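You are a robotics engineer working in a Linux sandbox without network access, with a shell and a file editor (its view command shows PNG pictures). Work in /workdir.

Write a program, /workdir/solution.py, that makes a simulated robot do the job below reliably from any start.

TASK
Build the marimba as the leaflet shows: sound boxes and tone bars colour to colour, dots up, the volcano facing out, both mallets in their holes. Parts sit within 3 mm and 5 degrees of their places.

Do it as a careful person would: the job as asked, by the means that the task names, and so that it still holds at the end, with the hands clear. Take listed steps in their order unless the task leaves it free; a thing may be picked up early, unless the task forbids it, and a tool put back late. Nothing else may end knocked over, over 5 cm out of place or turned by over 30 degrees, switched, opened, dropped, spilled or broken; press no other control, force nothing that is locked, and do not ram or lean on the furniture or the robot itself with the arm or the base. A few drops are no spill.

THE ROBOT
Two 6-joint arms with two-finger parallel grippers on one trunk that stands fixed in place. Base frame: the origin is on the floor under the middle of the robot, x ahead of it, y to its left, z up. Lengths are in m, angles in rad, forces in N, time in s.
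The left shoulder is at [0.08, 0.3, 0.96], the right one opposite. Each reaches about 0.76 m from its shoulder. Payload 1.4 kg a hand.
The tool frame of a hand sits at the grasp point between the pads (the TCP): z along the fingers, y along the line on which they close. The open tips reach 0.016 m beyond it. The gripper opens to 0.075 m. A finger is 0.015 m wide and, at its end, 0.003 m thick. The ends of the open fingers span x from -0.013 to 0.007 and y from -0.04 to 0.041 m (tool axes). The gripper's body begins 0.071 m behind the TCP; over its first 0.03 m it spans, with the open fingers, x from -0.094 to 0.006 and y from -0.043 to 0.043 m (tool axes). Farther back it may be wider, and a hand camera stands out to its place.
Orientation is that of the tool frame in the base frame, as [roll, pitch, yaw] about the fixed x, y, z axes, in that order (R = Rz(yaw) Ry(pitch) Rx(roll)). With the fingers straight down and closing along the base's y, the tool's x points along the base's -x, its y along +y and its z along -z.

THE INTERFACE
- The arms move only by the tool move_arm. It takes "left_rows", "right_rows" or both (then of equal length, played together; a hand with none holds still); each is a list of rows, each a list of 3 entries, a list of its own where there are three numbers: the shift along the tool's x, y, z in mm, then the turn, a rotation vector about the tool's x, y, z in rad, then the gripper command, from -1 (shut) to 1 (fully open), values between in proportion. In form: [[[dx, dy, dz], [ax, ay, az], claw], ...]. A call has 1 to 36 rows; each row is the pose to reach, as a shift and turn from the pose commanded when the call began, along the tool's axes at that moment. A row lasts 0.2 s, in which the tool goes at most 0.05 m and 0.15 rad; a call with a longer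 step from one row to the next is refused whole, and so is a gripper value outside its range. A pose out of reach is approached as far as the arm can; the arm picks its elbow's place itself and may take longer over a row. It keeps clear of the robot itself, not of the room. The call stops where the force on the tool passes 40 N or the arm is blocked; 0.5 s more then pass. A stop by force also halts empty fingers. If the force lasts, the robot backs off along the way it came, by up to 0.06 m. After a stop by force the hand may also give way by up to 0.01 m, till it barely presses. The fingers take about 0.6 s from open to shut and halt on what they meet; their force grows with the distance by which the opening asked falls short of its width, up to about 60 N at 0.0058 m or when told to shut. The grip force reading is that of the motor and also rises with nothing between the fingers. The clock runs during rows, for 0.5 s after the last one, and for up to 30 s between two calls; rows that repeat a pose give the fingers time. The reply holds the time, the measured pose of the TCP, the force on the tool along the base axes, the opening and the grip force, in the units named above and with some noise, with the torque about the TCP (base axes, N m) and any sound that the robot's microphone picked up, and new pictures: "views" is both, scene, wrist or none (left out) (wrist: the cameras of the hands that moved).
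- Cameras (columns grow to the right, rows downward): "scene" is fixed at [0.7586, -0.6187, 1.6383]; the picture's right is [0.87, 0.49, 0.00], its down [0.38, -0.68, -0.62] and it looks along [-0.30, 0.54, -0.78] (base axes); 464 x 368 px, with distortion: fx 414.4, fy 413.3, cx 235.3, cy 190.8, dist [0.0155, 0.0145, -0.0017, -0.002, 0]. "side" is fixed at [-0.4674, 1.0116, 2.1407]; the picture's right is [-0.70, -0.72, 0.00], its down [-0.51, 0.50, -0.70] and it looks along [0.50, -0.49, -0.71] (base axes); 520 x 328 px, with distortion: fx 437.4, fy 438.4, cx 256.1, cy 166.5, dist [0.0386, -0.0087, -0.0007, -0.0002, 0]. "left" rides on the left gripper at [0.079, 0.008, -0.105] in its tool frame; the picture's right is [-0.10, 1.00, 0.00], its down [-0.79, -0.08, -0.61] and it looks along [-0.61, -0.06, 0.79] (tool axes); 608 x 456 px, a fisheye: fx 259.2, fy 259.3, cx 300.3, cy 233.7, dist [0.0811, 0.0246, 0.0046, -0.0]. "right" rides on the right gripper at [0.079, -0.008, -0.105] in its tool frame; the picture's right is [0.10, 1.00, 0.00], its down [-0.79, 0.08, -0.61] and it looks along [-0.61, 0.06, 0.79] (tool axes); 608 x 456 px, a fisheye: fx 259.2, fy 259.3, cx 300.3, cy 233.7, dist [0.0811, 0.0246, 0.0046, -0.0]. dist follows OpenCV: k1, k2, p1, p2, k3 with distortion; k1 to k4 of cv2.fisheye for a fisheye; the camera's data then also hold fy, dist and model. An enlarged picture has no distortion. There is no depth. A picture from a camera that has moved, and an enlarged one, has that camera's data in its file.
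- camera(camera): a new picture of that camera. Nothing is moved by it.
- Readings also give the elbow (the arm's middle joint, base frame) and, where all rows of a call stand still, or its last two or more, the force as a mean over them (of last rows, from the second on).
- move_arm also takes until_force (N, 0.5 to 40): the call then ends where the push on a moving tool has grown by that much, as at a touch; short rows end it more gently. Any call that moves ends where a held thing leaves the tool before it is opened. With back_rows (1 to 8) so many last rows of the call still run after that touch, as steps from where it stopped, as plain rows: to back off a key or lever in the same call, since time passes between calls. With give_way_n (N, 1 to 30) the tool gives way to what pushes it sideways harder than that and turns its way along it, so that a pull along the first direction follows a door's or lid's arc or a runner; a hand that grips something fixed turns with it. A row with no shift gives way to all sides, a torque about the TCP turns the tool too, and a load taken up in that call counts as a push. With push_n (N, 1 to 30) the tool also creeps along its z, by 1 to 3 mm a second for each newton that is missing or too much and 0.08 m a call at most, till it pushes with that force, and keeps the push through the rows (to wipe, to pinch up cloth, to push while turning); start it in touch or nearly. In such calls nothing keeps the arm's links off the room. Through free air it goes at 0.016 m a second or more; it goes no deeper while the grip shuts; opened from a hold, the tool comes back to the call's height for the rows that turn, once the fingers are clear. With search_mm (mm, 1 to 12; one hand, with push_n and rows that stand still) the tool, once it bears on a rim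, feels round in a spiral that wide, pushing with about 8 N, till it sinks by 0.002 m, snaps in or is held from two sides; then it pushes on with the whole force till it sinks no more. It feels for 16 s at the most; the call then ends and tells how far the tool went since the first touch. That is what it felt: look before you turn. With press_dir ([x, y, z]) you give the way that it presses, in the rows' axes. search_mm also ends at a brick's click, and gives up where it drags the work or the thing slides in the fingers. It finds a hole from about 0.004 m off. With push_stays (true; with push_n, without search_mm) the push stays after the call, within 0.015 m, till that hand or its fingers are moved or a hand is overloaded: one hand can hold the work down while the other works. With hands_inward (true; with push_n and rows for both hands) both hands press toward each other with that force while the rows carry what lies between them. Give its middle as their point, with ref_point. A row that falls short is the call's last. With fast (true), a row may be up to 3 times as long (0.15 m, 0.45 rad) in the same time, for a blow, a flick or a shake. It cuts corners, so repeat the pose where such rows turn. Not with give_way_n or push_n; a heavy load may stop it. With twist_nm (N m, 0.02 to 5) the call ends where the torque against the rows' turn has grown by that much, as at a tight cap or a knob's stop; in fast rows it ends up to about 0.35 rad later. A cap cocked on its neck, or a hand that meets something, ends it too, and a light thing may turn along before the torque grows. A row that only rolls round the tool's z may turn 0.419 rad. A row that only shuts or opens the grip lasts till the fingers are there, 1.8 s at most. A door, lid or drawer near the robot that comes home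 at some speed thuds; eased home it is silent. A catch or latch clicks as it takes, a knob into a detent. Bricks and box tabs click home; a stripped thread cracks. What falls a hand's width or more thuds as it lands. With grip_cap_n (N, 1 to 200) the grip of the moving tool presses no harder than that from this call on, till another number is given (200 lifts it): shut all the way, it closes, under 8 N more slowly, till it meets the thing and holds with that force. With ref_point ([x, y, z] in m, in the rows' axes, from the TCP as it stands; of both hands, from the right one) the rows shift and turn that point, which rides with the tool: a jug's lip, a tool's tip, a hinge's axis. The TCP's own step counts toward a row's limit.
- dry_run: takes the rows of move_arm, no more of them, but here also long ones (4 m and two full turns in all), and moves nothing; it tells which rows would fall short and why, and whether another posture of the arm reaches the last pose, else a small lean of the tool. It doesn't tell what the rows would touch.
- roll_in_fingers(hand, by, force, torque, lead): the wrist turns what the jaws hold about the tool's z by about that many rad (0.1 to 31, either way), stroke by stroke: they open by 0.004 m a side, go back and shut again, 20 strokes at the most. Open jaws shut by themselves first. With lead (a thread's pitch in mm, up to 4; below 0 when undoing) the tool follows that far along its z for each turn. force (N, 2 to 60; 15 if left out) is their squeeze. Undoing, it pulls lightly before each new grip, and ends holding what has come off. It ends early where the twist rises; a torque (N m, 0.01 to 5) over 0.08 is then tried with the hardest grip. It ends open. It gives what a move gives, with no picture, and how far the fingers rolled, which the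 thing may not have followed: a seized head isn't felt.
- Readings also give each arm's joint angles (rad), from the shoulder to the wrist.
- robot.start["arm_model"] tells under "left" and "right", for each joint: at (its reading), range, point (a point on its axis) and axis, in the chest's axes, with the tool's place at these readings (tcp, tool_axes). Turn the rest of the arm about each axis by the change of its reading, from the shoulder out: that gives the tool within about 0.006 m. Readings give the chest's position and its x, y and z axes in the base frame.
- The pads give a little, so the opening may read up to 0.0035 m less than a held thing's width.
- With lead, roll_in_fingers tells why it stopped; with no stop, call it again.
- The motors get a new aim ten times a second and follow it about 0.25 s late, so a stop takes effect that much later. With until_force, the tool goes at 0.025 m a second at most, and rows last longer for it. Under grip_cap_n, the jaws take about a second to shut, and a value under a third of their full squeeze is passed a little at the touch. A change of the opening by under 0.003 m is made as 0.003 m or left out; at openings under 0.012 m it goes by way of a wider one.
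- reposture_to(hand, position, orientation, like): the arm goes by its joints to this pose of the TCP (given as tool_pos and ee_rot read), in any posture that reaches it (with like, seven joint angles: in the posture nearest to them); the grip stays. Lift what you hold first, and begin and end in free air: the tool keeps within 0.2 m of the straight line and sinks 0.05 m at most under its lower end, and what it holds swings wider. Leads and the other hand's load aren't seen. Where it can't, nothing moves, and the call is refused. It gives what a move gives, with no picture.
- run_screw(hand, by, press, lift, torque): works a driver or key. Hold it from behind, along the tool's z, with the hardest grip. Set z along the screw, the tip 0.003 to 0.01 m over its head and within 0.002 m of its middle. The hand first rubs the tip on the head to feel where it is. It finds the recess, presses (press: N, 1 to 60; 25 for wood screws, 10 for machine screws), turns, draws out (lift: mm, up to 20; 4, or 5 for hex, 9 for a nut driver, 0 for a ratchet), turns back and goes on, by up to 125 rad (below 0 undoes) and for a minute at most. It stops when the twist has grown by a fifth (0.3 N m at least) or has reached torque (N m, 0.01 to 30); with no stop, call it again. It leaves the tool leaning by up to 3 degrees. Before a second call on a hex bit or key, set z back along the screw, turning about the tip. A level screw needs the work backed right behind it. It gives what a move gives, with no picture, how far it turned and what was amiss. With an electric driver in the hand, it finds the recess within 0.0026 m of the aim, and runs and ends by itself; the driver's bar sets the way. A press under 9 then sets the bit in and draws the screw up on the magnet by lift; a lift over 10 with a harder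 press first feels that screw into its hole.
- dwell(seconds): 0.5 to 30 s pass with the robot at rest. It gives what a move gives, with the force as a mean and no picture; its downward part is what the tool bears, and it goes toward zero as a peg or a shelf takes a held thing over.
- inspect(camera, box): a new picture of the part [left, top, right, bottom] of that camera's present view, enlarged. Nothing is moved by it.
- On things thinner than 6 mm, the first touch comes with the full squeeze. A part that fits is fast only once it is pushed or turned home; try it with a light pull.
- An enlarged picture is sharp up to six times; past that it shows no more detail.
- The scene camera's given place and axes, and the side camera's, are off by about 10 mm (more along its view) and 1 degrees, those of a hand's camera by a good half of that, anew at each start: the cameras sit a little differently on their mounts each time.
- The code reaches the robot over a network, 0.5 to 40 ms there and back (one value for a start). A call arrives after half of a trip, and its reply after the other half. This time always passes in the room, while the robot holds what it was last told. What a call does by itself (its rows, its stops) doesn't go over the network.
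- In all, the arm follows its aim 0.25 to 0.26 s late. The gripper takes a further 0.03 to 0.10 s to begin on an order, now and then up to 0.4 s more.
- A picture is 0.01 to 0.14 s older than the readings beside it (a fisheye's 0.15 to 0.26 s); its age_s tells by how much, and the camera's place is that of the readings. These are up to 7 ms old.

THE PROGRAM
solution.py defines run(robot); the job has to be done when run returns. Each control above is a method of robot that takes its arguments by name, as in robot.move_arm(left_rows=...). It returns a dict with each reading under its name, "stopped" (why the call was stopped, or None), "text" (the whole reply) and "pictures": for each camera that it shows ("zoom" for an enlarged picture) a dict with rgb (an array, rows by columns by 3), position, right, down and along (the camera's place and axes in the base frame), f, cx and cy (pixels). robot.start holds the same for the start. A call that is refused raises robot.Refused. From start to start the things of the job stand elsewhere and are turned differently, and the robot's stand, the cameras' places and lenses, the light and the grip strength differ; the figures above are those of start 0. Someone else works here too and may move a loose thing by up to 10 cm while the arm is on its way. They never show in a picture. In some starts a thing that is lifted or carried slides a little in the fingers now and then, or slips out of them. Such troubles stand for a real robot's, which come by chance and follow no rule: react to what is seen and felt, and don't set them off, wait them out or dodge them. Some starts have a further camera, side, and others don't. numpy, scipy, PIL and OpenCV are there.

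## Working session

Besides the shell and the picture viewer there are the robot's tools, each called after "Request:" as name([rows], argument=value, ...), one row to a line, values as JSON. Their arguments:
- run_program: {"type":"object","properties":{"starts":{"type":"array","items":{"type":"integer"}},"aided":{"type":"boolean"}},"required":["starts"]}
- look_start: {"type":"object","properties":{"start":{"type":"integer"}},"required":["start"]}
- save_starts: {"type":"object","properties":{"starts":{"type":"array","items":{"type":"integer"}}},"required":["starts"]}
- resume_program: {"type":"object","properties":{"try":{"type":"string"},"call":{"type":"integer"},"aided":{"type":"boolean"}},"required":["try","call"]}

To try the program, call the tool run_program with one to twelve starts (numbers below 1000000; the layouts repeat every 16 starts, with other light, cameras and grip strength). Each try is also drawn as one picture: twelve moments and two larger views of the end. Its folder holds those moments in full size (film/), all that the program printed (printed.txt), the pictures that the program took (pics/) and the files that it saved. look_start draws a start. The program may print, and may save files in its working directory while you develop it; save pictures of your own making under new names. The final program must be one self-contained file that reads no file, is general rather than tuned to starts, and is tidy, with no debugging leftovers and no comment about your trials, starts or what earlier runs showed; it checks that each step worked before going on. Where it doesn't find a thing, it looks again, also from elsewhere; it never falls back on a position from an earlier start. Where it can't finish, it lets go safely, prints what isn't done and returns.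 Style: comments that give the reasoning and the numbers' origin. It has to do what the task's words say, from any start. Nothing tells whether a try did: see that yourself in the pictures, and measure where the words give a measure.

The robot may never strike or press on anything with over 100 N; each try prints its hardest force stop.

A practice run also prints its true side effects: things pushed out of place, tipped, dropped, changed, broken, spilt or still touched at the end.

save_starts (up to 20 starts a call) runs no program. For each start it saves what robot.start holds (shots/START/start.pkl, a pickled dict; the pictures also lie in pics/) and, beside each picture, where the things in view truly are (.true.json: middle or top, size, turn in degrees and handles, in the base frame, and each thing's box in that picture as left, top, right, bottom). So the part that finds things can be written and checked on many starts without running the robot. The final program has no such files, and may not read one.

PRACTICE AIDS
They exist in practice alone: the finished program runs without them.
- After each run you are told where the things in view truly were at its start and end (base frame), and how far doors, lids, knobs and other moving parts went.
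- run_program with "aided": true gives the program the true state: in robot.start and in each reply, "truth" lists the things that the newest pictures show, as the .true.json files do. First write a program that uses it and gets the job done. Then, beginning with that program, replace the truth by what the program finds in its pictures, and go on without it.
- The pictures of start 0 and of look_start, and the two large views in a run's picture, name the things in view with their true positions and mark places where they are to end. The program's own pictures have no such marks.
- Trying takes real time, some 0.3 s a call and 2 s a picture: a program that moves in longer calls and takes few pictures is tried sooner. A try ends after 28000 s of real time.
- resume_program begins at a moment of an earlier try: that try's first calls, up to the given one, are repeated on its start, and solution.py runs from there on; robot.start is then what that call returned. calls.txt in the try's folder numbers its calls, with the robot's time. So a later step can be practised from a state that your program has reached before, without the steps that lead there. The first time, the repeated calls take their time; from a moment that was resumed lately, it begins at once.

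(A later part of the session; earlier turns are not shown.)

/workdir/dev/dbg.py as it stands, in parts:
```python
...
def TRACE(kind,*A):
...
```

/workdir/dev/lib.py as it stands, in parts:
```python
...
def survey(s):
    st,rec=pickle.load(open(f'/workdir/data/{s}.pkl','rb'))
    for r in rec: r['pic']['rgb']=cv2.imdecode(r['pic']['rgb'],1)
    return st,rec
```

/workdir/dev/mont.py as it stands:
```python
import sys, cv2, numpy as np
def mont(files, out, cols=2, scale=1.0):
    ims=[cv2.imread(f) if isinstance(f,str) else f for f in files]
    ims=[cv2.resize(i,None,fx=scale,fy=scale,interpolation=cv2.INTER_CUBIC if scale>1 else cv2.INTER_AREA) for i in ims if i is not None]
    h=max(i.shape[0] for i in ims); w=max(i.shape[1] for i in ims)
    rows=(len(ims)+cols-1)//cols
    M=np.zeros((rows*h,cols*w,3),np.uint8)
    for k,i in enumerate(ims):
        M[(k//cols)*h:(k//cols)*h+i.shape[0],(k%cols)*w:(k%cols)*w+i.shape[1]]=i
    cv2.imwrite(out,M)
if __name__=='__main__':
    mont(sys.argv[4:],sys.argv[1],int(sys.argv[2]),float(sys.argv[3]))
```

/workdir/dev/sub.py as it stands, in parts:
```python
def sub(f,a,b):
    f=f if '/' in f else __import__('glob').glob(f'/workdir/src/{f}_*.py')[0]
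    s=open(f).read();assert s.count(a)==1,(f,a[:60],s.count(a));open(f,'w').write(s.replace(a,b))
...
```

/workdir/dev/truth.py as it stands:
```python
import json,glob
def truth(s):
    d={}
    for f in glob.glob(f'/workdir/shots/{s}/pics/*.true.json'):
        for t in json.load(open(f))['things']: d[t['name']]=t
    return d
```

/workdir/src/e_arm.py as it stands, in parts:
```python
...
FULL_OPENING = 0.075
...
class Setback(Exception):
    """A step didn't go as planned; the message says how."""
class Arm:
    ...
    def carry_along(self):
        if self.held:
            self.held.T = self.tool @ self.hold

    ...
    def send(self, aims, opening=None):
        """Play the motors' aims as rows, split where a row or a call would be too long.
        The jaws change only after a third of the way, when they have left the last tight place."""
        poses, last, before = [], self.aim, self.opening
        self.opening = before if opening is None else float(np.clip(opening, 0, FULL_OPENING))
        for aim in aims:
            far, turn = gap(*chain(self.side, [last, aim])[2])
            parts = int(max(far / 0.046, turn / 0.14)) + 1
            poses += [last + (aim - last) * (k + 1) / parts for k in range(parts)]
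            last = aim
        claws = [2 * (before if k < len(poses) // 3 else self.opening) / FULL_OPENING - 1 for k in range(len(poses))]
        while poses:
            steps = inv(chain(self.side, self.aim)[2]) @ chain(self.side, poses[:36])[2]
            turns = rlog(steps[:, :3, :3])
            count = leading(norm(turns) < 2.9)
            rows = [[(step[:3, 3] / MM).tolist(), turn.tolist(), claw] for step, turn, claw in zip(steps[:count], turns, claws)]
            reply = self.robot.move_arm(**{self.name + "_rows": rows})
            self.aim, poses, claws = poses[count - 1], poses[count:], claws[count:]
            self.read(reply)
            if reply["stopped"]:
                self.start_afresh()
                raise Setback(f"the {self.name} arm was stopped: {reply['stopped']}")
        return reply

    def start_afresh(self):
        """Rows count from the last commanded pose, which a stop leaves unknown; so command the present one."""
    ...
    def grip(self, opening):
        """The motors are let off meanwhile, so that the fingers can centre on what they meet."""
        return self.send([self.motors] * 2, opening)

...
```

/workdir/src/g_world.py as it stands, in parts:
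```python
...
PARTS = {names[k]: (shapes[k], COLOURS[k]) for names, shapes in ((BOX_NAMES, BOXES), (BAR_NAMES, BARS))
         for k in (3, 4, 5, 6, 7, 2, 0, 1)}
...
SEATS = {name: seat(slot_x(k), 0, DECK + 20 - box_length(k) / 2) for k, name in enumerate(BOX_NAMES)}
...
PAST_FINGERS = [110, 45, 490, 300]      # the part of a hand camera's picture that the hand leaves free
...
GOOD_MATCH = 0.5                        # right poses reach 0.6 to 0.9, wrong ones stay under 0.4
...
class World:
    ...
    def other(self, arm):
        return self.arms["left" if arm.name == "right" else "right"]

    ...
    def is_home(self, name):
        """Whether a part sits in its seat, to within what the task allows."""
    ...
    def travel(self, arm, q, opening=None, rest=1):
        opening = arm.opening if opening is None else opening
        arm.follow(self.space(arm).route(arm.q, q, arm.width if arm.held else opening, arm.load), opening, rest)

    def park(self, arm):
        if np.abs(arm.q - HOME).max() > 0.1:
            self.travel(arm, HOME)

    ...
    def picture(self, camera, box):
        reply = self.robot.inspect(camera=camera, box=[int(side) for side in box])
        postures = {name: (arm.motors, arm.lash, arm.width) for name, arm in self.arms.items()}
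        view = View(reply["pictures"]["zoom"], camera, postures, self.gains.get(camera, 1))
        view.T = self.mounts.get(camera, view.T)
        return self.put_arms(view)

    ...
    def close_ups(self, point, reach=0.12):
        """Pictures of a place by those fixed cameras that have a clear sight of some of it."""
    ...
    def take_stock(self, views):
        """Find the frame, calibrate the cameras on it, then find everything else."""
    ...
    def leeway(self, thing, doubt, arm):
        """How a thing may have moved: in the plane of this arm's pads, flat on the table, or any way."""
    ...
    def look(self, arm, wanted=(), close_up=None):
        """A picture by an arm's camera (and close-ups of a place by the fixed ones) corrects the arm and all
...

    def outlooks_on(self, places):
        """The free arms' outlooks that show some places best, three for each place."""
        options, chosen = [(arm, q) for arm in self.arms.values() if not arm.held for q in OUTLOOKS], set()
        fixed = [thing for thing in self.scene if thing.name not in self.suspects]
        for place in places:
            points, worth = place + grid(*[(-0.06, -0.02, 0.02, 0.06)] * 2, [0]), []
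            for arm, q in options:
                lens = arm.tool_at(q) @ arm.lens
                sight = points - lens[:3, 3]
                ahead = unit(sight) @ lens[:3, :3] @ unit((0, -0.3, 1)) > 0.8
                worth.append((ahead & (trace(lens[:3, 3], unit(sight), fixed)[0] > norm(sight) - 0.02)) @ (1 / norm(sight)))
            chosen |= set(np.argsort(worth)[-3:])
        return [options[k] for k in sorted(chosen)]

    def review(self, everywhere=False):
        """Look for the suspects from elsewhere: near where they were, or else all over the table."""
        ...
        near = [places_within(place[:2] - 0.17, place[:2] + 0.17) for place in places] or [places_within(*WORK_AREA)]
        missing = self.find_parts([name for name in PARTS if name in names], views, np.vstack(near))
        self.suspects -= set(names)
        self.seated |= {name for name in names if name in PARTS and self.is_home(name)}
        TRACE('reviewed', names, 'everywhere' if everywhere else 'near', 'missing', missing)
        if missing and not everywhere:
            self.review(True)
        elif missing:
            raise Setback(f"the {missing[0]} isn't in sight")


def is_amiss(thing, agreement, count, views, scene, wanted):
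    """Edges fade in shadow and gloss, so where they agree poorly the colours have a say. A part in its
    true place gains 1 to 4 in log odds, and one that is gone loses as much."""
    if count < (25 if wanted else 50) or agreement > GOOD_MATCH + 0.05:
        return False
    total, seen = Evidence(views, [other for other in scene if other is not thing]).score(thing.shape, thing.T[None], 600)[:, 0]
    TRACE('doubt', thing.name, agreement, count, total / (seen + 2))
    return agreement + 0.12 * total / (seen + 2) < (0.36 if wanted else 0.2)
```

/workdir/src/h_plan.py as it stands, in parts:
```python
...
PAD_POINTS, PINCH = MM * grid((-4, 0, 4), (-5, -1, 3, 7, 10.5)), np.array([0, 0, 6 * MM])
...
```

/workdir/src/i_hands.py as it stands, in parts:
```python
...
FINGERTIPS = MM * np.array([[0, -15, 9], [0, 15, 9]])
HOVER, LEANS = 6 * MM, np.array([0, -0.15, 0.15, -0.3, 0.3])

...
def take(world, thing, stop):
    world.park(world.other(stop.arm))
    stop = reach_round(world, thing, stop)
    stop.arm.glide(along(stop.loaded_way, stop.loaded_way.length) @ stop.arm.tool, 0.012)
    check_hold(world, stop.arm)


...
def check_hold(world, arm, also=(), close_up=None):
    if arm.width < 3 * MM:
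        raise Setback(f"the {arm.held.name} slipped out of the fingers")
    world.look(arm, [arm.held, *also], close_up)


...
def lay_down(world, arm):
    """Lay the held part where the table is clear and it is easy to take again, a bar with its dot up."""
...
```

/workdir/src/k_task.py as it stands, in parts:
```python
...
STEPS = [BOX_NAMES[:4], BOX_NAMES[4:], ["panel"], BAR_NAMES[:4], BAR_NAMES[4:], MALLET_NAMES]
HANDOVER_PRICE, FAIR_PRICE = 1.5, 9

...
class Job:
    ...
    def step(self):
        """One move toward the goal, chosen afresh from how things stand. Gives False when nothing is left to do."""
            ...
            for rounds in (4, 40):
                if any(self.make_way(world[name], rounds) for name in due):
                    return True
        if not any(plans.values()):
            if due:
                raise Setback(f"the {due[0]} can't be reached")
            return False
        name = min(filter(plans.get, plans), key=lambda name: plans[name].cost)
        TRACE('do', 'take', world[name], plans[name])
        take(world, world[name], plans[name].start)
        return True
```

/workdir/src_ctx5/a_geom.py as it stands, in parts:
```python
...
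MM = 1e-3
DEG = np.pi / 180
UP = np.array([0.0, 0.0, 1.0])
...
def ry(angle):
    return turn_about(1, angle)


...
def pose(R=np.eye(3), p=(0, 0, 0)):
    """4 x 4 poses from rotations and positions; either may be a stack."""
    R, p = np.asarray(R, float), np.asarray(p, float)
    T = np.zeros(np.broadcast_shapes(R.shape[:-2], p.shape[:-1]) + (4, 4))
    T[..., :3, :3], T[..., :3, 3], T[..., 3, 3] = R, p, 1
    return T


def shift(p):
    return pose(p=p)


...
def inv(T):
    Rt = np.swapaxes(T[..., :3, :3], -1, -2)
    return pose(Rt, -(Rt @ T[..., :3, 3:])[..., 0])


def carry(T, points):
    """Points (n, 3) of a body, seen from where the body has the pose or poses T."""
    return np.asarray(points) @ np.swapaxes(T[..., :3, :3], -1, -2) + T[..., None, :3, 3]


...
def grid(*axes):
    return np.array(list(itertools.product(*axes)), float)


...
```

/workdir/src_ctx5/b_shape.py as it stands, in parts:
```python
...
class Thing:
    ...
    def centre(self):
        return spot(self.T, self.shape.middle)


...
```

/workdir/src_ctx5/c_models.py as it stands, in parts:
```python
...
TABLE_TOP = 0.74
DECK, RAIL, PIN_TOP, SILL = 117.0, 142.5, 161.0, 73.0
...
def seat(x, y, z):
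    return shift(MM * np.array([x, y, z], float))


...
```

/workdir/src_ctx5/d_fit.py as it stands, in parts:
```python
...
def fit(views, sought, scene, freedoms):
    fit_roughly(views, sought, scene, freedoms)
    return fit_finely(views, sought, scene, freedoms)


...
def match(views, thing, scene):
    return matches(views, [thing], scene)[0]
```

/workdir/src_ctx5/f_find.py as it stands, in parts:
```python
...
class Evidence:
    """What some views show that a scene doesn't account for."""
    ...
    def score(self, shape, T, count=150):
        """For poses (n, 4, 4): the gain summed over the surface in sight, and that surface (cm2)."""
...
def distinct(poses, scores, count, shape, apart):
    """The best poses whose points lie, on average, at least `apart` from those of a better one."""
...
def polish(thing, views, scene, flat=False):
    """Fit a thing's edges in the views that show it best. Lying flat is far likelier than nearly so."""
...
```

```bash
cd /workdir; cat src/d_*.py src/f_*.py
```

```text
# ======================================================================================
# Pictures, and fitting shapes to the edges in them
# ======================================================================================

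# Shadows and gloss change lightness far more than hue, so lightness counts less in an edge.
LAB_WEIGHTS = np.array([0.6, 1.0, 1.0], np.float32)


def to_lab(rgb):
    return cv2.cvtColor(np.asarray(rgb, np.float32) / 255, cv2.COLOR_RGB2Lab) * LAB_WEIGHTS


def round_off(rgb):
    """How the cameras bend bright values toward white."""
    return rgb * 1.03 / (1 + (rgb / 255) ** 3.6) ** (1 / 3.6)


PAINT_LAB = to_lab(round_off(np.array([list(PAINTS.values())])))[0]


def colour_codes(rgb):
    """A cell number for each colour: fine in hue and saturation, coarse in lightness."""
    red, green, blue = np.moveaxis(np.asarray(rgb, np.float32), -1, 0)
    total = red + green + blue + 30
    cells = [(red - green) / total * 56 + 24, (green - blue) / total * 56 + 30, np.log(total / 30) * 4.9]
    return np.ravel_multi_index([cell.astype(int) for cell in cells], CODE_CELLS, "clip").astype(np.uint16)


def colour_odds():
    """For each colour code and paint, the log of how much likelier the colour is on that paint than
    on any. Paints are tried under many lights: dim light is warm, having bounced off wood, and
    gloss adds white. A twentieth of all pixels are taken to show something else altogether."""
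    rng, count = np.random.default_rng(0), 60000
    dimming = rng.normal(-0.05, 0.17, (count, 1)) + rng.exponential(0.45, (count, 1)) * (rng.random((count, 1)) < 0.64)
    warmth = np.maximum(dimming, 0) * rng.random((count, 1)) + rng.normal(0, 0.04, (count, 1))
    light = np.exp(-dimming - warmth * [-0.17, 0.19, 0.8] + rng.normal(0, 0.012, (count, 3)))
    gloss = rng.exponential(np.where(rng.random((count, 1)) < 0.34, 47, 5))
    vividness, noise = rng.normal(1, 0.055, (count, 1)), rng.normal(0, 1.2, (count, 3)) - rng.exponential(6, (count, 1))
    shares = []
    for paint in PAINTS.values():
        rgb = round_off(np.hypot(paint * light, gloss * np.exp(-dimming / 2)))
        rgb = rgb * vividness + rgb.mean(1, keepdims=True) * (1 - vividness) + noise
        cells = np.bincount(colour_codes(np.maximum(rgb, 0)), minlength=np.prod(CODE_CELLS)).reshape(CODE_CELLS)
        shares.append(gaussian_filter(cells / count, 0.6).ravel())
    shares = np.transpose(shares)
    odds = np.log(0.95 * shares / (shares.mean(1, keepdims=True) + 2e-6) + 0.05)
    odds[:, PAINT["unknown"]] = 0.5
    return odds.astype(np.float32)


CODE_CELLS = (64, 56, 17)
ODDS = colour_odds()


class View:
    """An enlarged (so undistorted) picture with its camera's pose T: x right, y down, z along."""

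    CELL = 4        # pixels to a cell of the chart

    def __init__(self, picture, camera="", postures=None, gains=(1, 1, 1)):
        self.raw, self.f, self.camera, self.postures = picture["rgb"], picture["f"], camera, postures
        self.centre = np.array([picture["cx"], picture["cy"]], float)
        self.size = np.array(self.raw.shape[1::-1])
        self.T, self.layers = camera_pose(picture), {}
        self.riders, self.others = [], []           # the robot's links: those that carry the camera, and the rest
        self.balance(gains)

    def balance(self, gains):
        rgb = cv2.GaussianBlur(np.minimum(self.raw * np.float32(gains), 255), (0, 0), 0.7)
        self.lab, self.codes = to_lab(rgb), colour_codes(rgb)

    @property
    def eye(self):
        return self.T[:3, 3]

    def project(self, points):
        """Pixels and depths of points in the base frame."""
        local = (points - self.eye) @ self.T[:3, :3]
        return local[..., :2] / np.maximum(local[..., 2:], 1e-3) * self.f + self.centre, local[..., 2]

    def rays(self, pixels):
        flat = (pixels - self.centre) / self.f
        return unit(np.concatenate([flat, np.ones_like(flat[..., :1])], -1)) @ self.T[:3, :3].T

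    def holds(self, pixels, border=3):
        return ((pixels > border) & (pixels < self.size - 1 - border)).all(-1)

    def slope(self, level):
        """Colour gradients of the picture at 1 / 2**level of its size."""
        small = self.lab
        for _ in range(level):
            small = cv2.pyrDown(small)
        return [cv2.Sobel(small, -1, dx, 1 - dx, scale=1 / 8) for dx in (1, 0)]

    def chart(self, scene):
        """The distance and the paint that a scene puts in each cell of the picture."""
        columns, rows = (np.arange(0, side, self.CELL) + (self.CELL - 1) / 2 for side in self.size)
        depth, paint = np.full((len(rows), len(columns)), 9.0), np.full((len(rows), len(columns)), PAINT["unknown"])
        for thing in scene + self.riders + self.others:
            seen_as = inv(self.T) @ thing.T
            if thing not in self.layers or np.abs(self.layers[thing][0] - seen_as).max() > 0.002:
                outline, ahead = self.project(carry(thing.T, thing.shape.hull))
                low, high = (outline.min(0), outline.max(0)) if ahead.min() > 0.01 else ((0, 0), self.size * (ahead.max() > 0))
                window = tuple(slice(*np.searchsorted(axis, (low[k], high[k]))) for k, axis in ((1, rows), (0, columns)))
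                pixels = np.stack(np.meshgrid(columns[window[1]], rows[window[0]]), -1)
                far, _, colour, _ = trace(self.eye, self.rays(pixels.reshape(-1, 2)), [thing])
                self.layers[thing] = seen_as, window, far.astype(np.float32), colour.astype(np.uint8)
            _, window, far, colour = self.layers[thing]
            nearer = far.reshape(depth[window].shape) < depth[window]
            depth[window][nearer], paint[window][nearer] = far[nearer.ravel()], colour[nearer.ravel()]
        return depth, paint


def camera_pose(picture):
    axes = np.array([picture["right"], picture["down"], picture["along"]]).T
    return pose(rexp(rlog(axes)), picture["position"])


def lookup(image, pixels, smooth=True):
    """Values of an image at an array (n, m, 2) of pixels."""
    return cv2.remap(image, np.ascontiguousarray(pixels, np.float32), None,
                     cv2.INTER_LINEAR if smooth else cv2.INTER_NEAREST, borderMode=cv2.BORDER_REPLICATE)


class Edges:
    """The points on the edges of `sought` that a view should show, with the colour step
    expected across each. `scene` is everything that can hide them or lie behind them."""

    def __init__(self, view, sought, scene, spacing=4.0, most=900):
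        self.view, scene = view, scene + view.riders + view.others
        found = [self.candidates(thing, scene.index(thing), spacing, most) for thing in sought]
        points, ways, owner, index = (np.concatenate(column) for column in zip(*found))
        pixels, depth = view.project(points)
        tangent = unit(view.project(points + 0.1 * MM * ways)[0] - pixels)
        across = tangent[:, ::-1] * [-1, 1]
        # A ray a little to each side tells whether the edge is in sight and what it divides.
        sides = [trace(view.eye, view.rays(pixels + step * across), scene) for step in (-0.9, 0.9)]
        (d0, o0, p0, n0), (d1, o1, p1, n1) = sides
        distance = norm(points - view.eye)
        slack = 1 * MM + 5 * distance / view.f
        jump = np.abs(d0 - d1) > 2 * slack
        keep = ((np.abs(np.minimum(d0, d1) - distance) < slack) & ((o0 == owner) | (o1 == owner))
                & ((p0 != p1) | jump | ((n0 * n1).sum(1) < 0.8)))
        step = PAINT_LAB[p1] - PAINT_LAB[p0]
        plain = (norm(step) < 12) | (p0 == PAINT["unknown"]) | (p1 == PAINT["unknown"])
        self.points, self.pixels, self.across = points[keep], pixels[keep], across[keep]
        self.depth, self.owner, self.index = depth[keep], owner[keep], index[keep]
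        self.step, self.plain = unit(step[keep]).astype(np.float32), plain[keep]
        self.scene = scene

    def candidates(self, thing, owner, spacing, most):
        shape, view = thing.shape, self.view
        sight = spot(inv(thing.T), view.eye) - shape.edge_points
        facing = np.einsum("nfc,nc->nf", shape.edge_faces, sight) > 0
        shown = np.where(shape.edge_soft, facing[:, 0] != facing[:, 1], facing.any(1))
        points = carry(thing.T, shape.edge_points)
        pixels, depth = view.project(points)
        length = EDGE_STEP * view.f / np.maximum(depth, 0.01) * norm(np.cross(shape.edge_ways, unit(sight)))
        rank = np.arange(len(points)) / max(len(points), 1) * spacing / np.maximum(length, 1e-6)
        index = np.nonzero(shown & (rank < 1) & (depth > 0.03) & view.holds(pixels))[0]
        index = index[np.argsort(rank[index])[:most]]
        return points[index], shape.edge_ways[index] @ thing.T[:3, :3].T, np.full(len(index), owner), index

    def __len__(self):
        return len(self.points)

    def motion(self, freedoms):
        """Pixels moved by each point for a unit of each freedom: (n, 2, 6 * len(freedoms))."""
        view = self.view
        flat = (self.pixels - view.centre) / view.f
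        axes = view.T[:3, :3].T
        pull = (axes[:2] - flat[:, :, None] * axes[2]) * (view.f / self.depth)[:, None, None]
        columns = []
        for freedom in freedoms:
            moves = np.array([thing in freedom.members for thing in self.scene], float)[self.owner]
            moves -= view in freedom.members
            twist = np.concatenate([pull, np.cross((self.points - freedom.centre)[:, None], pull)], 2)
            columns.append(moves[:, None, None] * twist @ freedom.basis)
        return np.concatenate(columns, 2)

    def strength(self, slope, chosen=slice(None)):
        """The part of colour slopes (n, m, 3) across the edges that is of the expected kind."""
        size = np.sqrt(np.einsum("nmc,nmc->nm", slope, slope)) + 1e-3
        along = np.maximum(np.einsum("nmc,nc->nm", slope, self.step[chosen]), 0)
        return np.where(self.plain[chosen, None], 0.6 * size, along * along / size)

    def seek(self, reach):
        """The peaks of strength within `reach` pixels: offsets (n, m) and heights from 0 to 1."""
        steps = np.arange(-reach - 2, reach + 3.0)
        line = self.pixels[:, None] + steps[:, None] * self.across[:, None]
        beside = self.across[:, None, ::-1] * [-1.2, 1.2]
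        colours = sum(lookup(self.view.lab, line + k * beside) for k in (-1, 0, 1)) / 3
        strength = self.strength((colours[:, 2:] - colours[:, :-2]) / 2)
        before, middle, after = strength[:, :-2], strength[:, 1:-1], strength[:, 2:]
        peak = (middle > before) & (middle >= after) & (middle > 0.8)
        offsets = steps[2:-2] + (before - after) / np.minimum(2 * (before + after - 2 * middle), -1e-6) * peak
        return offsets, peak * middle / (middle + 3)

    def agreement(self):
        """For each point, from 0 to 1, how surely the picture has its edge just there."""
        if not len(self):
            return np.zeros(0)
        offsets, heights = self.seek(3)
        width = np.maximum(1.3, 0.6 * MM * self.view.f / self.depth)[:, None]
        return (np.minimum(2 * heights, 1) * np.exp(-0.5 * (offsets / width) ** 2)).max(1)


class Freedom:
    """Things and views that may move together, by about `shifts` and `turns` along the axes of `pivot`."""

    def __init__(self, members, pivot, shifts=0, turns=0):
        self.members = list(members) + [link for member in members for link in getattr(member, "riders", [])]
        self.centre, self.moved = pivot[:3, 3].copy(), np.zeros(6)
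        self.basis = np.zeros((6, 6))
        self.basis[:3, :3], self.basis[3:, 3:] = pivot[:3, :3] * shifts, pivot[:3, :3] * turns

    def move(self, amount):
        twist = self.basis @ amount
        change = shift(self.centre + twist[:3]) @ pose(rexp(twist[3:])) @ shift(-self.centre)
        for member in self.members:
            member.T = change @ member.T
        self.centre, self.moved = self.centre + twist[:3], self.moved + amount


def apply_moves(freedoms, amounts):
    for freedom, amount in zip(freedoms, amounts.reshape(-1, 6)):
        freedom.move(amount)


def fit_roughly(views, sought, scene, freedoms, tries=500, rounds=7):
    """Cross-entropy search through the freedoms' range, on ever finer copies of the pictures."""
    sets = []
    for view in views:
        edges = Edges(view, sought, scene, spacing=5, most=2400 // len(sought) + 100)
        chosen = np.lexsort((np.random.default_rng(0).random(len(edges)), edges.plain))[:max(400 // len(views), 150)]
        if len(chosen) > 5:
            sets.append((edges, chosen, edges.motion(freedoms)[chosen].astype(np.float32)))
    if not sets:
        return
    rng = np.random.default_rng(1)
    moved = np.concatenate([freedom.moved for freedom in freedoms])
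    mean, spread = np.zeros(len(moved)), np.eye(len(moved)) * 1.3
    for _ in range(rounds):
        trials = mean + rng.standard_normal((tries, len(mean))) @ spread.T
        trials[0] = mean
        score, count, finest = 0, 0, True
        for edges, chosen, motion in sets:
            scatter = np.sqrt(((motion @ spread) ** 2).sum((1, 2)).mean())
            level = int(np.clip(np.log2(scatter / 2.5 + 1e-6), 0, 3))
            finest &= scatter < 2
            pixels = edges.pixels[chosen, None] + np.swapaxes(motion @ trials.T.astype(np.float32), 1, 2)
            across = edges.across[chosen].astype(np.float32)
            slope = sum(lookup(image, pixels / 2 ** level, False) * across[:, k, None, None]
                        for k, image in enumerate(edges.view.slope(level)))
            strength = edges.strength(slope, chosen)
            score, count = score + (strength / (strength + 3)).sum(0), count + len(chosen)
        best = trials[np.argsort(0.002 * ((trials + moved) ** 2).sum(1) - score / count)[:tries // 12]]
        mean = best.mean(0)
        spread = np.linalg.cholesky(np.cov(best.T) + 0.15 * spread @ spread.T + 1e-9 * np.eye(len(mean)))
        if finest:
            break
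    apply_moves(freedoms, mean)


def fit_finely(views, sought, scene, freedoms, reaches=(6, 3), most=700):
    """Robust least squares on the nearest fitting edges. Gives the covariance of the freedoms."""
    size = 6 * len(freedoms)
    information = np.eye(size)
    for reach in reaches:
        sets = [edges for edges in (Edges(view, sought, scene, most=most) for view in views) if len(edges)]
        if not sets:
            break
        slope = np.vstack([np.einsum("nc,nck->nk", e.across, e.motion(freedoms)) for e in sets])
        offsets, heights = (np.vstack(column) for column in zip(*[e.seek(reach) for e in sets]))
        # Neighbouring points err alike, so each counts as a reading good to 2 px or 1 mm.
        trust = np.concatenate([np.where(e.plain, 0.6, 1) / (4 + (MM * e.view.f / e.depth) ** 2 / 2) for e in sets])
        moved, amounts = np.concatenate([freedom.moved for freedom in freedoms]), np.zeros(size)
        for width in np.geomspace(reach / 1.5, max(reach / 4, 0.9), 6):
            misses = offsets - (slope @ amounts)[:, None]
            weights = heights * np.exp(-0.5 * (misses / width) ** 2)
            pick = np.arange(len(misses)), weights.argmax(1)
            weighted = slope * (weights[pick] * trust)[:, None]
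            information = weighted.T @ slope + np.eye(size)
            amounts = np.linalg.solve(information, weighted.T @ offsets[pick] - moved)
        apply_moves(freedoms, amounts)
    return np.linalg.inv(information)


def fit(views, sought, scene, freedoms):
    fit_roughly(views, sought, scene, freedoms)
    return fit_finely(views, sought, scene, freedoms)


def matches(views, things, scene):
    """For each thing, how well its clear edges agree with the pictures (0 to 1), and how many are in sight."""
    sums = np.zeros((len(things), 2))
    for edges in (Edges(view, things, scene) for view in views):
        agreement = edges.agreement()
        for k, thing in enumerate(things):
            own = (edges.owner == edges.scene.index(thing)) & ~edges.plain
            sums[k] += agreement[own].sum(), own.sum()
    return [(total / (count + 3), count) for total, count in sums]


def match(views, thing, scene):
    return matches(views, [thing], scene)[0]
# ======================================================================================
# Finding things: poses are tried out against the colours of many pictures at once
# ======================================================================================

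class Evidence:
    """What some views show that a scene doesn't account for."""

    def __init__(self, views, scene):
        self.charts = [(view, *view.chart(scene)) for view in views]

    def near(self, point, most):
        """Keep the views that show that place best."""
        def worth(chart):
            points = point + grid(*[(-0.025, 0, 0.025)] * 3)
            return self.read(chart, points.T, 0)[0].size / max(norm(chart[0].eye - point) / chart[0].f, 0.0007) ** 0.5

        chosen = Evidence([], [])
        chosen.charts = sorted(self.charts, key=worth, reverse=True)[:most]
        return chosen

    @staticmethod
    def read(chart, points, paints, normals=None, rivals=()):
        """For those of the points (3, n) that are in sight: their index, the gain in log odds if they had
        these paints rather than the scene's or a rival one, and how squarely and closely they are seen."""
        view, depth, expected = chart
        sight = points - view.eye[:, None].astype(np.float32)
        x, y, z = view.T[:3, :3].T.astype(np.float32) @ sight
        scale = view.f / np.maximum(z, 1e-3)
        u, v = x * scale + np.float32(view.centre[0] + 0.5), y * scale + np.float32(view.centre[1] + 0.5)
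        facing = np.ones_like(z) if normals is None else -(normals * sight).sum(0)
        index = np.nonzero((z > 0.03) & (u > 0) & (u < view.size[0]) & (v > 0) & (v < view.size[1]) & (facing > 0))[0]
        u, v, far = u[index].astype(int), v[index].astype(int), np.sqrt(x[index] ** 2 + y[index] ** 2 + z[index] ** 2)
        cell = v // view.CELL * depth.shape[1] + u // view.CELL
        # Where rivals are named, only the known counts as a background: the room may have any colour.
        clear = (far < depth.ravel()[cell] + 0.004) & (depth.ravel()[cell] < (5 if rivals else 10))
        index, far, codes = index[clear], far[clear], view.codes[v[clear], u[clear]]
        gain = (ODDS[codes, paints if np.isscalar(paints) else paints[index]]
                - np.max([ODDS[codes, other] for other in (expected.ravel()[cell[clear]], *rivals)], 0))
        return index, gain, facing[index] / far * np.minimum(1, (0.0012 * view.f / far) ** 2)

    def score(self, shape, T, count=150):
        """For poses (n, 4, 4): the gain summed over the surface in sight, and that surface (cm2)."""
        skin, R = shape.skin[:count], T[:, :3, :3].astype(np.float32)
        points = np.moveaxis(R @ skin.T.astype(np.float32) + T[:, :3, 3:].astype(np.float32), 1, 0).reshape(3, -1)
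        normals = np.moveaxis(R @ shape.skin_normals[:count].T.astype(np.float32), 1, 0).reshape(3, -1)
        paints, total, seen = np.tile(shape.skin_paints[:count], len(T)), 0, 0
        for chart in self.charts:
            index, gain, weight = self.read(chart, points, paints, normals)
            total = total + np.bincount(index // len(skin), gain * weight, len(T))
            seen = seen + np.bincount(index // len(skin), weight, len(T))
        return np.array([total, seen]) * shape.area * 1e4 / len(skin)

    def lead(self, thing, paint):
        """By how much a note's colour fits a thing's patches of it better than the table, wood or another note's."""
        if paint >= len(COLOURS):
            return 1.0
        patch = thing.shape.skin_paints == paint
        points = carry(thing.T, thing.shape.skin[patch]).T
        normals = thing.T[:3, :3] @ thing.shape.skin_normals[patch].T
        rivals = [paint, PAINT["table"], PAINT["wood"]] + list(range(len(COLOURS)))
        sums = np.array([[(gain @ weight, weight.sum()) for _, gain, weight in
                          (self.read(chart, points, rival, normals) for chart in self.charts)] for rival in rivals]).sum(1)
        return (sums[0, 0] - sums[np.not_equal(rivals, paint), 0].max()) / (sums[0, 1] + 1)

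    def spots(self, paint, points, count):
        """The points that look most like a paint from all sides, at least 35 mm apart."""
        heat, found, columns = np.zeros(len(points)), [], np.ascontiguousarray(points.T, np.float32)
        for chart in self.charts:
            index, gain, _ = self.read(chart, columns, paint, rivals=(PAINT["unknown"], PAINT["wood"]))
            heat[index] += np.where(gain > 0, gain, 0.6 * gain)
        while len(found) < count and heat.max() > 0:
            found.append(points[heat.argmax()])
            heat[norm(points - found[-1]) < 0.035] = 0
        return found

    def climb(self, shape, T, shifts, turns, count=150, rounds=6, tries=120):
        """Cross-entropy search for a better pose, never sunk into the table."""
        rng, spread = np.random.default_rng(0), np.concatenate([np.broadcast_to(shifts, 3), np.broadcast_to(turns, 3)])
        for _ in range(rounds):
            twists = rng.standard_normal((tries, 6)) * spread * (np.arange(tries) > 0)[:, None]
            middle = spot(T, shape.middle)
            trials = pose(rexp(twists[:, 3:]), middle + twists[:, :3]) @ shift(-middle) @ T
            if spread[2]:
                trials[:, 2, 3] += np.maximum(TABLE_TOP - carry(trials, shape.hull)[..., 2].min(1), 0)
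            order = np.argsort(-self.score(shape, trials, count)[0])
            T, spread = trials[order[0]], 0.3 * spread + 0.55 * np.sqrt((twists[order[:tries // 8]] ** 2).mean(0))
        return T


def flat_poses(xs, ys, yaws):
    x, y, yaw = grid(xs, ys, yaws).T
    return pose(rz(yaw), np.c_[x, y, np.full(len(x), TABLE_TOP)])


def sliding(things, shifts, turn):
    """The freedom of things that lie on the table."""
    return Freedom(things, shift(things[0].centre), (shifts, shifts, 0), (0, 0, turn))


def distinct(poses, scores, count, shape, apart):
    """The best poses whose points lie, on average, at least `apart` from those of a better one."""
    chosen, points, scores = [], carry(poses, shape.skin[:12]), np.array(scores, float)
    while len(chosen) < count and np.isfinite(scores.max()):
        best = scores.argmax()
        chosen.append(poses[best])
        scores[norm(points - points[best]).mean(1) < apart] = -np.inf
    return chosen


def flat_guesses(evidence, shape, poses, count, step):
    """The best few of many poses on the table, each improved."""
    scores = np.concatenate([evidence.score(shape, part, 80)[0] for part in np.array_split(poses, len(poses) // 1500 + 1)])
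    return [evidence.climb(shape, T, (step, step, 0), (0, 0, step / shape.radius), 400, tries=40)
            for T in distinct(poses, scores, count, shape, 3 * step)]


def loose_guesses(evidence, shape, paint, places, count=3):
    """Likely poses of a small part that has a patch of this paint, in any attitude. Most parts
    lie on the table or stand upright, so most of the poses tried do."""
    rng, guesses = np.random.default_rng(0), []
    marks = shape.skin[shape.skin_paints == paint]
    sides = np.array([np.eye(3), np.eye(3), rx(np.pi), rx(np.pi / 2), rx(-np.pi / 2), ry(np.pi / 2), ry(-np.pi / 2)])
    for place in evidence.spots(paint, places, count):
        local = evidence.near(place, 7)
        level = rz(rng.uniform(0, 2 * np.pi, 1100)) @ sides[rng.integers(len(sides), size=1100)]
        R = np.concatenate([level, Rotation.random(900, rng).as_matrix()])
        poses = pose(R, place - np.einsum("nij,nj->ni", R, marks[rng.integers(len(marks), size=len(R))]))
        height = carry(poses, shape.hull)[..., 2].min(1) - TABLE_TOP
        poses[:, 2, 3] -= height * ((height < 0) | (np.arange(len(R)) < len(level)) & (height < 0.012))
        scores = local.score(shape, poses, 60)[0] - 1e6 * (height < -0.012)
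        guesses += [(score, local, T) for T in distinct(poses, scores, 4, shape, 0.015)
                    for score in local.score(shape, T[None])[0]]
    guesses.sort(key=lambda guess: -guess[0])
    return [local.climb(shape, T, 0.005, 0.15) for _, local, T in guesses[:2 * count]]


def lain_down(thing):
    """If a thing is close to lying on a side of its hull, on the table, that very pose."""
    shape, R = thing.shape, thing.T[:3, :3]
    down = R @ shape.sides[(shape.sides @ R[2]).argmin()]
    T = shift(thing.centre) @ pose(rexp(np.cross(down, -UP))) @ shift(-thing.centre) @ thing.T
    T[2, 3] += TABLE_TOP - carry(T, shape.hull)[:, 2].min()
    return T if down[2] < -0.95 and norm(carry(T, shape.hull) - carry(thing.T, shape.hull)).max() < 0.007 else None


def polish(thing, views, scene, flat=False):
    """Fit a thing's edges in the views that show it best. Lying flat is far likelier than nearly so."""
    scene = [other for other in scene if other is not thing] + [thing]
    sized = [(len(Edges(view, [thing], scene, spacing=12)), k) for k, view in enumerate(views)
             if view.holds(view.project(thing.centre)[0], -thing.shape.radius * view.f / 0.2)]
    views = [views[k] for size, k in sorted(sized, reverse=True)[:6] if size > 4]
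    if not views:
        return 0.0
    turn, tilted = 0.003 / thing.shape.radius, (-1, None)
    if not flat:
        fit(views, [thing], scene, [Freedom([thing], shift(thing.centre), 0.003, 1.5 * turn)])
        tilted, level = (match(views, thing, scene)[0], thing.T), lain_down(thing)
        if level is None:
            return tilted[0]
        thing.T = level
    fit(views, [thing], scene, [sliding([thing], 0.004 if flat else 0.002, turn)])
    agreement = match(views, thing, scene)[0]
    if agreement < tilted[0] - 0.12:
        agreement, thing.T = tilted
    return agreement


def choose(thing, guesses, views, evidence, scene, flat=False):
    """Move a thing to the guess that fits best in colours and edges; gives its mean gain and its match."""
    results = [(-np.inf, 0, 0, thing.T)]
    if guesses:
        scores = evidence.score(thing.shape, np.array(guesses), 400)[0]
        good = scores >= scores.max() - 0.4 * abs(scores.max())
        for T in distinct(np.array(guesses)[good], scores[good], 4, thing.shape, 0.004):
            thing.T = T
            edges = polish(thing, views, scene, flat)
            total, seen = evidence.score(thing.shape, thing.T[None], 600)[:, 0]
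            results.append((total * (edges + 0.2) ** np.sign(total), total / (seen + 5), edges, thing.T))
    _, gain, edges, thing.T = max(results, key=lambda result: result[0])
    return gain, edges
```

```bash
cd /workdir; cat dev/d2.py dev/sub.py dev/rl.py dev/draw2.py; export OMP_NUM_THREADS=1; (timeout 1500 python dev/kinsim.py 0 1 2 3 4 5 6 8 > /tmp/k0.txt 2>&1 &) ; (timeout 1500 python dev/kinsim.py 9 10 11 12 13 14 15 > /tmp/k1.txt 2>&1 &) ; echo started
```

```text
from lib import *
import lib
def world_from(s,pics=True):
    st,rec=survey(s)
    class Rb: start=st
    w=World(Rb);return w,[w.put_arms(View(r['pic'],r['cam'],r['arms'])) for r in rec if pics]
def report(w,s):
    t=truth(s);f=t['marimba frame'];F=pose(rz(f['yaw']*DEG),(*f['centre'][:2],.74))@shift((-.011,.002,0));G=F@inv(w['frame'].T);bad=[]
    for n,th in w.things.items():
        b=t.get(n.replace(' bar',' dotted tone bar').replace(' box',' sound box'))
        if b:
            T=G@th.T;e=norm(T[:3,3]-b['centre'])*1000;tl=np.degrees(np.arccos(np.clip(T[2,2],-1,1)))
            if e>5 or abs(tl-b['tilt'])>3.5: bad.append(f'{n} {e:.1f} tilt {tl:.0f}/{b["tilt"]}')
    d=gap(F,w['frame'].T)
    return f"gauge {d[0]*1000:.0f}mm {d[1]/DEG:.1f}deg edge {w['table'].T[0,3]-w['frame'].T[0,3]:.3f} missing {[n for n in list(PARTS)+['rack','leaflet','stand'] if n not in w.things]} {bad}"
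def dump(w,s,views): pickle.dump(({n:t.T for n,t in w.things.items()},{n:(a.errors,a.doubt) for n,a in w.arms.items()},w.gains,{v.f*1e6+v.raw[::50,::50].sum():v.T for v in views}),open(f'/workdir/data/w{s}.pkl','wb'))
SH=dict(frame=FRAME,rack=RACK,table=TABLE,leaflet=LEAFLET,stand=STAND,trunk=TRUNK,**{n:p[0] for n,p in PARTS.items()})
def restore(s,pics=True):
    T,E,G,V=pickle.load(open(f'/workdir/data/w{s}.pkl','rb'));w,views=world_from(s,pics);w.gains=G;keep=[]
    for n,a in w.arms.items(): a.errors,a.doubt=E[n]
    w.things={n:Thing(n,SH[n],t) for n,t in T.items()}
    for v in views:
        k=v.f*1e6+v.raw[::50,::50].sum()
        if k in V:
            w.put_arms(v);X=V[k]@inv(v.T);v.T=V[k];v.balance(G[v.camera]);keep.append(v)
            for r in v.riders: r.T=X@r.T
    return w,keep
def crops(w,views,names,n=4,size=300,grow=.03):
    rows=[]
    for name in names:
        t=w[name] if isinstance(name,str) else name;sc=[x for x in w.scene if x is not t]+[t];best=sorted(views,key=lambda v:-len(Edges(v,[t],sc,spacing=12)))[:n];row=[]
        for v in best:
            c,z=v.project(t.centre);h=(t.shape.radius+grow)*v.f/z;k=size/2/h;im=overlay(v,[t],sc,scale=k,spacing=6/k)
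            row.append(cv2.getRectSubPix(im,(size,size),tuple(map(float,c*k))))
        rows.append(np.hstack(row))
    return np.vstack(rows)
if __name__=='__main__':
    for s in map(int,sys.argv[1:]):
        t0=time.time()
        def tr(kind,*A):
            if kind!="part": print(kind,A[1]*1000,np.round(A[2],2).ravel());return
            c,n,g,a,t,l=A
            if len(sys.argv)<3 or (a<.6 or g<.8 or (l or 0)<0) and c>2: print(f'   {c} {n} {g:.2f} {a:.2f} {l or 0:.2f}',t.centre.round(3) if t.T is not None else '',f'{time.time()-t0:.0f}')
        lib.TRACE=tr
        w,v=world_from(s)
        try: v=w.take_stock(v)
        except Setback as e: print(s,e);continue
        print(s,len(v),f'{time.time()-t0:.0f}s',report(w,s),flush=True);dump(w,s,v)
def sub(f,a,b):
    f=f if '/' in f else __import__('glob').glob(f'/workdir/src/{f}_*.py')[0]
    s=open(f).read();assert s.count(a)==1,(f,a[:60],s.count(a));open(f,'w').write(s.replace(a,b))
def cut(f,a,b,new):
    "replace from the start of a up to the start of b (or the end)"
    f=f if '/' in f else __import__('glob').glob(f'/workdir/src/{f}_*.py')[0]
    s=open(f).read();assert s.count(a)==1,(f,a[:60],s.count(a));i=s.index(a);j=s.index(b,i+1) if b else len(s);open(f,'w').write(s[:i]+new+s[j:])
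from d2 import *
exec(open('/workdir/dev/dbg.py').read().replace('Arm.send=send',''),lib.__dict__)
class Fake:
    Refused=Exception
    def __init__(s,run): s.run=run;s.queue=[]
    def inspect(s,camera,box): return {'pictures':{'zoom':load_pic(s.queue.pop(0))}}
def world_at(run,n=None):
    f=sorted(glob.glob(f'/workdir/runs/{run}/ck/*.pkl'));f=f[-1] if n is None else [x for x in f if int(x[-8:-4])<=n][-1]
    return lib.load_world(f,Fake(run))
_keys={}
def look_at(run,n):
    "things and views of the look that ended at call n"
    T,V,G=pickle.load(open(f'/workdir/runs/{run}/looks/{n:04d}.pkl','rb'));SHP=lib.shape_names();things={k:Thing(k,SHP[k],t) for k,t in T.items()};views=[]
    if run not in _keys: _keys[run]={cv2.imread(f)[::40,::40].sum():f for f in glob.glob(f'/workdir/runs/{run}/pics/*zoom*.png')}
    for cam,VT,f,c,R,O,key in V:
        v=View(load_pic(_keys[run][key]),cam,None,G[cam]);v.T=VT;v.riders=[Thing('robot',s,t) for s,t in zip(LINKS,R)];v.others=[Thing('robot',s,t) for s,t in zip(LINKS*2,O)];views.append(v)
    return things,views
def looks_of(run): return [int(f[-8:-4]) for f in sorted(glob.glob(f'/workdir/runs/{run}/looks/*.pkl'))]
from draw import *
for h in (0,1):
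    ims=[top(restore(s,False)[0].scene,620,text=str(s))[20:-20] for s in range(8*h,8*h+8)]
    cv2.imwrite(f'/workdir/v/a{h}.png',np.vstack([np.hstack(ims[i:i+2]) for i in range(0,8,2)]))
started
```

```bash
cd /workdir; cat > /tmp/e.py <<'EOF'
from sub import *
sub('k','''        TRACE('do', 'take', world[name], plans[name])
        take(world, world[name], plans[name].start)
        return True
''','''        TRACE('do', 'take', world[name], plans[name])
        take(world, world[name], plans[name].start)
        return True

    def recover(self):
        """After a setback: remember what failed, and settle what the hands still hold."""
        world = self.world
        world.failures += [world.attempt] if world.attempt else []
        world.attempt = None
        for arm in world.arms.values():
            if arm.held:
                arm.grip(0)
                if arm.width < EMPTY_JAWS:
                    world.lose(arm)
                elif arm.held.name in world.suspects and not world.find_in_hand(arm):
                    lay_down(world, arm)

    def work(self):
        """Step after step, each from what is known by then. Looking round waits until the hands are
        empty, unless the frame is in doubt. It is done when a last look finds every part in its seat."""
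        world, setbacks, upset = self.world, 0, False
        while setbacks < MOST_SETBACKS:
            try:
                TRACE('step', self)
                if upset:
                    self.recover()
                upset, world.attempt = False, None
                busy = any(arm.held for arm in world.arms.values())
                if "frame" not in world.things:
                    world.take_stock(world.survey())
                elif "frame" in world.suspects or not busy and (world.suspects or PARTS.keys() - world.things.keys()):
                    world.review()
                elif not self.step() and world.all_home():
                    return
            except Setback as setback:
                print(f"Setback: {setback}.")
                TRACE('setback', setback)
                setbacks, upset = setbacks + 1, True

    def wind_up(self):
        """Empty the hands, take them clear and tell what is left."""
        for arm in self.world.arms.values():
            for action in (lambda: arm.held and lay_down(self.world, arm), lambda: self.world.park(arm)):
                try:
                    action()
                except Setback as setback:
                    print(f"Setback: {setback}.")
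        left = [name for name in SEATS if name not in self.world.seated]
        print("Not fitted: " + ", ".join(left) + "." if left else "The marimba is built.")


def run(robot):
    job = Job(robot)
    job.work()
    job.wind_up()
''')
sub('k','HANDOVER_PRICE, FAIR_PRICE = 1.5, 9','HANDOVER_PRICE, FAIR_PRICE, MOST_SETBACKS = 1.5, 9, 40')
sub('i','if arm.width < 3 * MM:','if arm.width < EMPTY_JAWS:')
sub('i','HOVER, LEANS =','EMPTY_JAWS = 3 * MM        # the thinnest parts are 8 mm, and the pads give by up to 3.5 mm\nHOVER, LEANS =')
sub('g','''    def outlooks_on(self, places):''','''    def lose(self, arm):
        """What has slipped out of a hand is taken to be on the table below it, until it is found."""
        thing, arm.held = arm.held, None
        thing.T = shift((TABLE_TOP + 0.01 - thing.centre[2]) * UP) @ thing.T
        self.suspects.add(thing.name)

    def find_in_hand(self, arm):
        """Seek a part that has slid far in the fingers: it can only have moved in the plane of the pads."""
        thing, tool = arm.held, arm.tool
        views = [self.picture(arm.name, PAST_FINGERS)] + self.close_ups(tool[:3, 3], 0.2)
        scene = [other for other in self.scene if other is not thing]
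        evidence, offsets = Evidence(views, scene), np.linspace(-0.03, 0.03, 11)
        x, z, turn = grid(offsets, offsets, np.arange(-90, 91, 6) * DEG).T
        poses = tool @ shift(PINCH) @ pose(ry(turn), np.c_[x, 0 * x, z]) @ shift(-PINCH) @ arm.hold
        found = []
        for thing.T in distinct(poses, evidence.score(thing.shape, poses, 100)[0], 4, thing.shape, 0.008):
            arm.hold = inv(tool) @ thing.T
            fit(views, [thing], self.scene, [self.leeway(thing, 5 * MM, arm)])
            found.append((match(views, thing, self.scene)[0], inv(tool) @ thing.T))
        agreement, arm.hold = max(found, key=lambda entry: entry[0])
        arm.carry_along()
        TRACE('in hand', thing.name, agreement)
        if agreement > GOOD_MATCH:
            self.suspects.discard(thing.name)
        return agreement > GOOD_MATCH

    def outlooks_on(self, places):''')
sub('g','''def is_amiss(''','''    def all_home(self):
        """A last look at the marimba from several sides. A part that fits the pictures far better
        somewhere other than in its seat no longer counts as fitted."""
        frame, views = self["frame"], []
        for arm, q in self.outlooks_on(carry(frame.T, [(x, 0, RAIL * MM) for x in (-0.13, 0.13)])):
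            self.park(self.other(arm))
            self.travel(arm, q, FULL_OPENING)
            views += self.look(arm, [frame])
        for name in list(self.seated):
            thing, before = self[name], self[name].T
            at_home = match(views, thing, self.scene)[0]
            agreement = polish(thing, views, self.scene)
            TRACE('final', name, round(at_home, 2), round(agreement, 2), self.is_home(name))
            if self.is_home(name) or agreement < at_home + 0.15:
                thing.T = before
            else:
                self.seated.discard(name)
        return len(self.seated) == len(PARTS) and not self.suspects


def is_amiss(''')
sub('g','''            raise Setback(f"the {missing[0]} isn't in sight")


    def all''','''            raise Setback(f"the {missing[0]} isn't in sight")

    def all''')
sub('e','''            reply = self.robot.move_arm(**{self.name + "_rows": rows})
''','''            try:
                reply = self.robot.move_arm(**{self.name + "_rows": rows})
            except self.robot.Refused as refusal:
                self.start_afresh()
                raise Setback(f"the {self.name} arm refused a move: {refusal}")
''')
EOF
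PYTHONPATH=dev python /tmp/e.py; cat /tmp/k0.txt /tmp/k1.txt; cat dev/lib.py | head -30; free -m
```

```text
L0 seated 7 44s sim 389s | yellowB R3.7 H p0.4 | redB R8.3 H p1.9 | greenB L2.3 p0.4 | drag orangeB L(1,68) | drag orangeB L(1,86) !!the left arm has no clear way | drag orangeB L(1,86) | orangeB L4.9 H H p0.4 | blueB R2.4 H p0.4 | pinkB R0.5 p0.4 <teal box 1 inf> | push purpleB L(3,16) | purpleB L2.5 H p0.6 <teal box 1 inf> <teal box 1 inf> !!the teal box can't be reached
import sys,glob,json,pickle,os,time
sys.path.insert(0,'/workdir/dev')
def load_src(*names):
    for f in sorted(glob.glob('/workdir/src/*.py')):
        if not names or os.path.basename(f)[0] in names: exec(compile(open(f).read(),f,'exec'),globals())
load_src(*os.environ.get('SRC',''))
np.set_printoptions(precision=2,suppress=True,linewidth=170)
from mont import mont
from truth import truth
def load_pic(f):
    j=json.load(open(f[:-4]+'.json'));j['rgb']=cv2.imread(f)[:,:,::-1].copy();return j
def overlay(view,sought,scene,scale=1,crop=None,spacing=2,col=None):
    im=cv2.resize(view.raw[:,:,::-1],None,fx=scale,fy=scale,interpolation=cv2.INTER_CUBIC)
    e=Edges(view,sought,scene,spacing=spacing,most=9000);a=e.agreement()
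    for u,s,p in zip((e.pixels+.5)*scale-.5,a,e.plain):
        c=col or ((0,255,0) if s>.5 else (255,128,0) if p else (255,0,255))
        x,y=int(round(u[0])),int(round(u[1]));im[y:y+1+(scale>1.6),x:x+1+(scale>1.6)]=c
    if crop is not None:
        uv=view.project(np.vstack([carry(t.T,t.shape.hull) for t in crop]))[0]*scale
        lo=np.maximum(uv.min(0)-15,0).astype(int);hi=(uv.max(0)+15).astype(int);im=im[lo[1]:hi[1],lo[0]:hi[0]]
    return im
def unfish(p,f=230,W=760,H=620):
    K=np.array([[p['f'],0,p['cx']],[0,p['fy'],p['cy']],[0,0,1]]);N=np.array([[f,0,W/2],[0,f,H/2+20],[0,0,1.]])
    m=cv2.fisheye.initUndistortRectifyMap(K,np.array(p['dist'],float),np.eye(3),N,(W,H),cv2.CV_32FC1)
    o=dict(p);o.update(rgb=cv2.remap(p['rgb'],*m,cv2.INTER_CUBIC,borderMode=cv2.BORDER_REPLICATE),f=f,cx=N[0,2],cy=N[1,2]);return o
def survey(s):
    st,rec=pickle.load(open(f'/workdir/data/{s}.pkl','rb'))
    for r in rec: r['pic']['rgb']=cv2.imdecode(r['pic']['rgb'],1)
    return st,rec
               total        used        free      shared  buff/cache   available
Mem:            3984         527        3338          13         341        3457
Swap:              0           0           0
```

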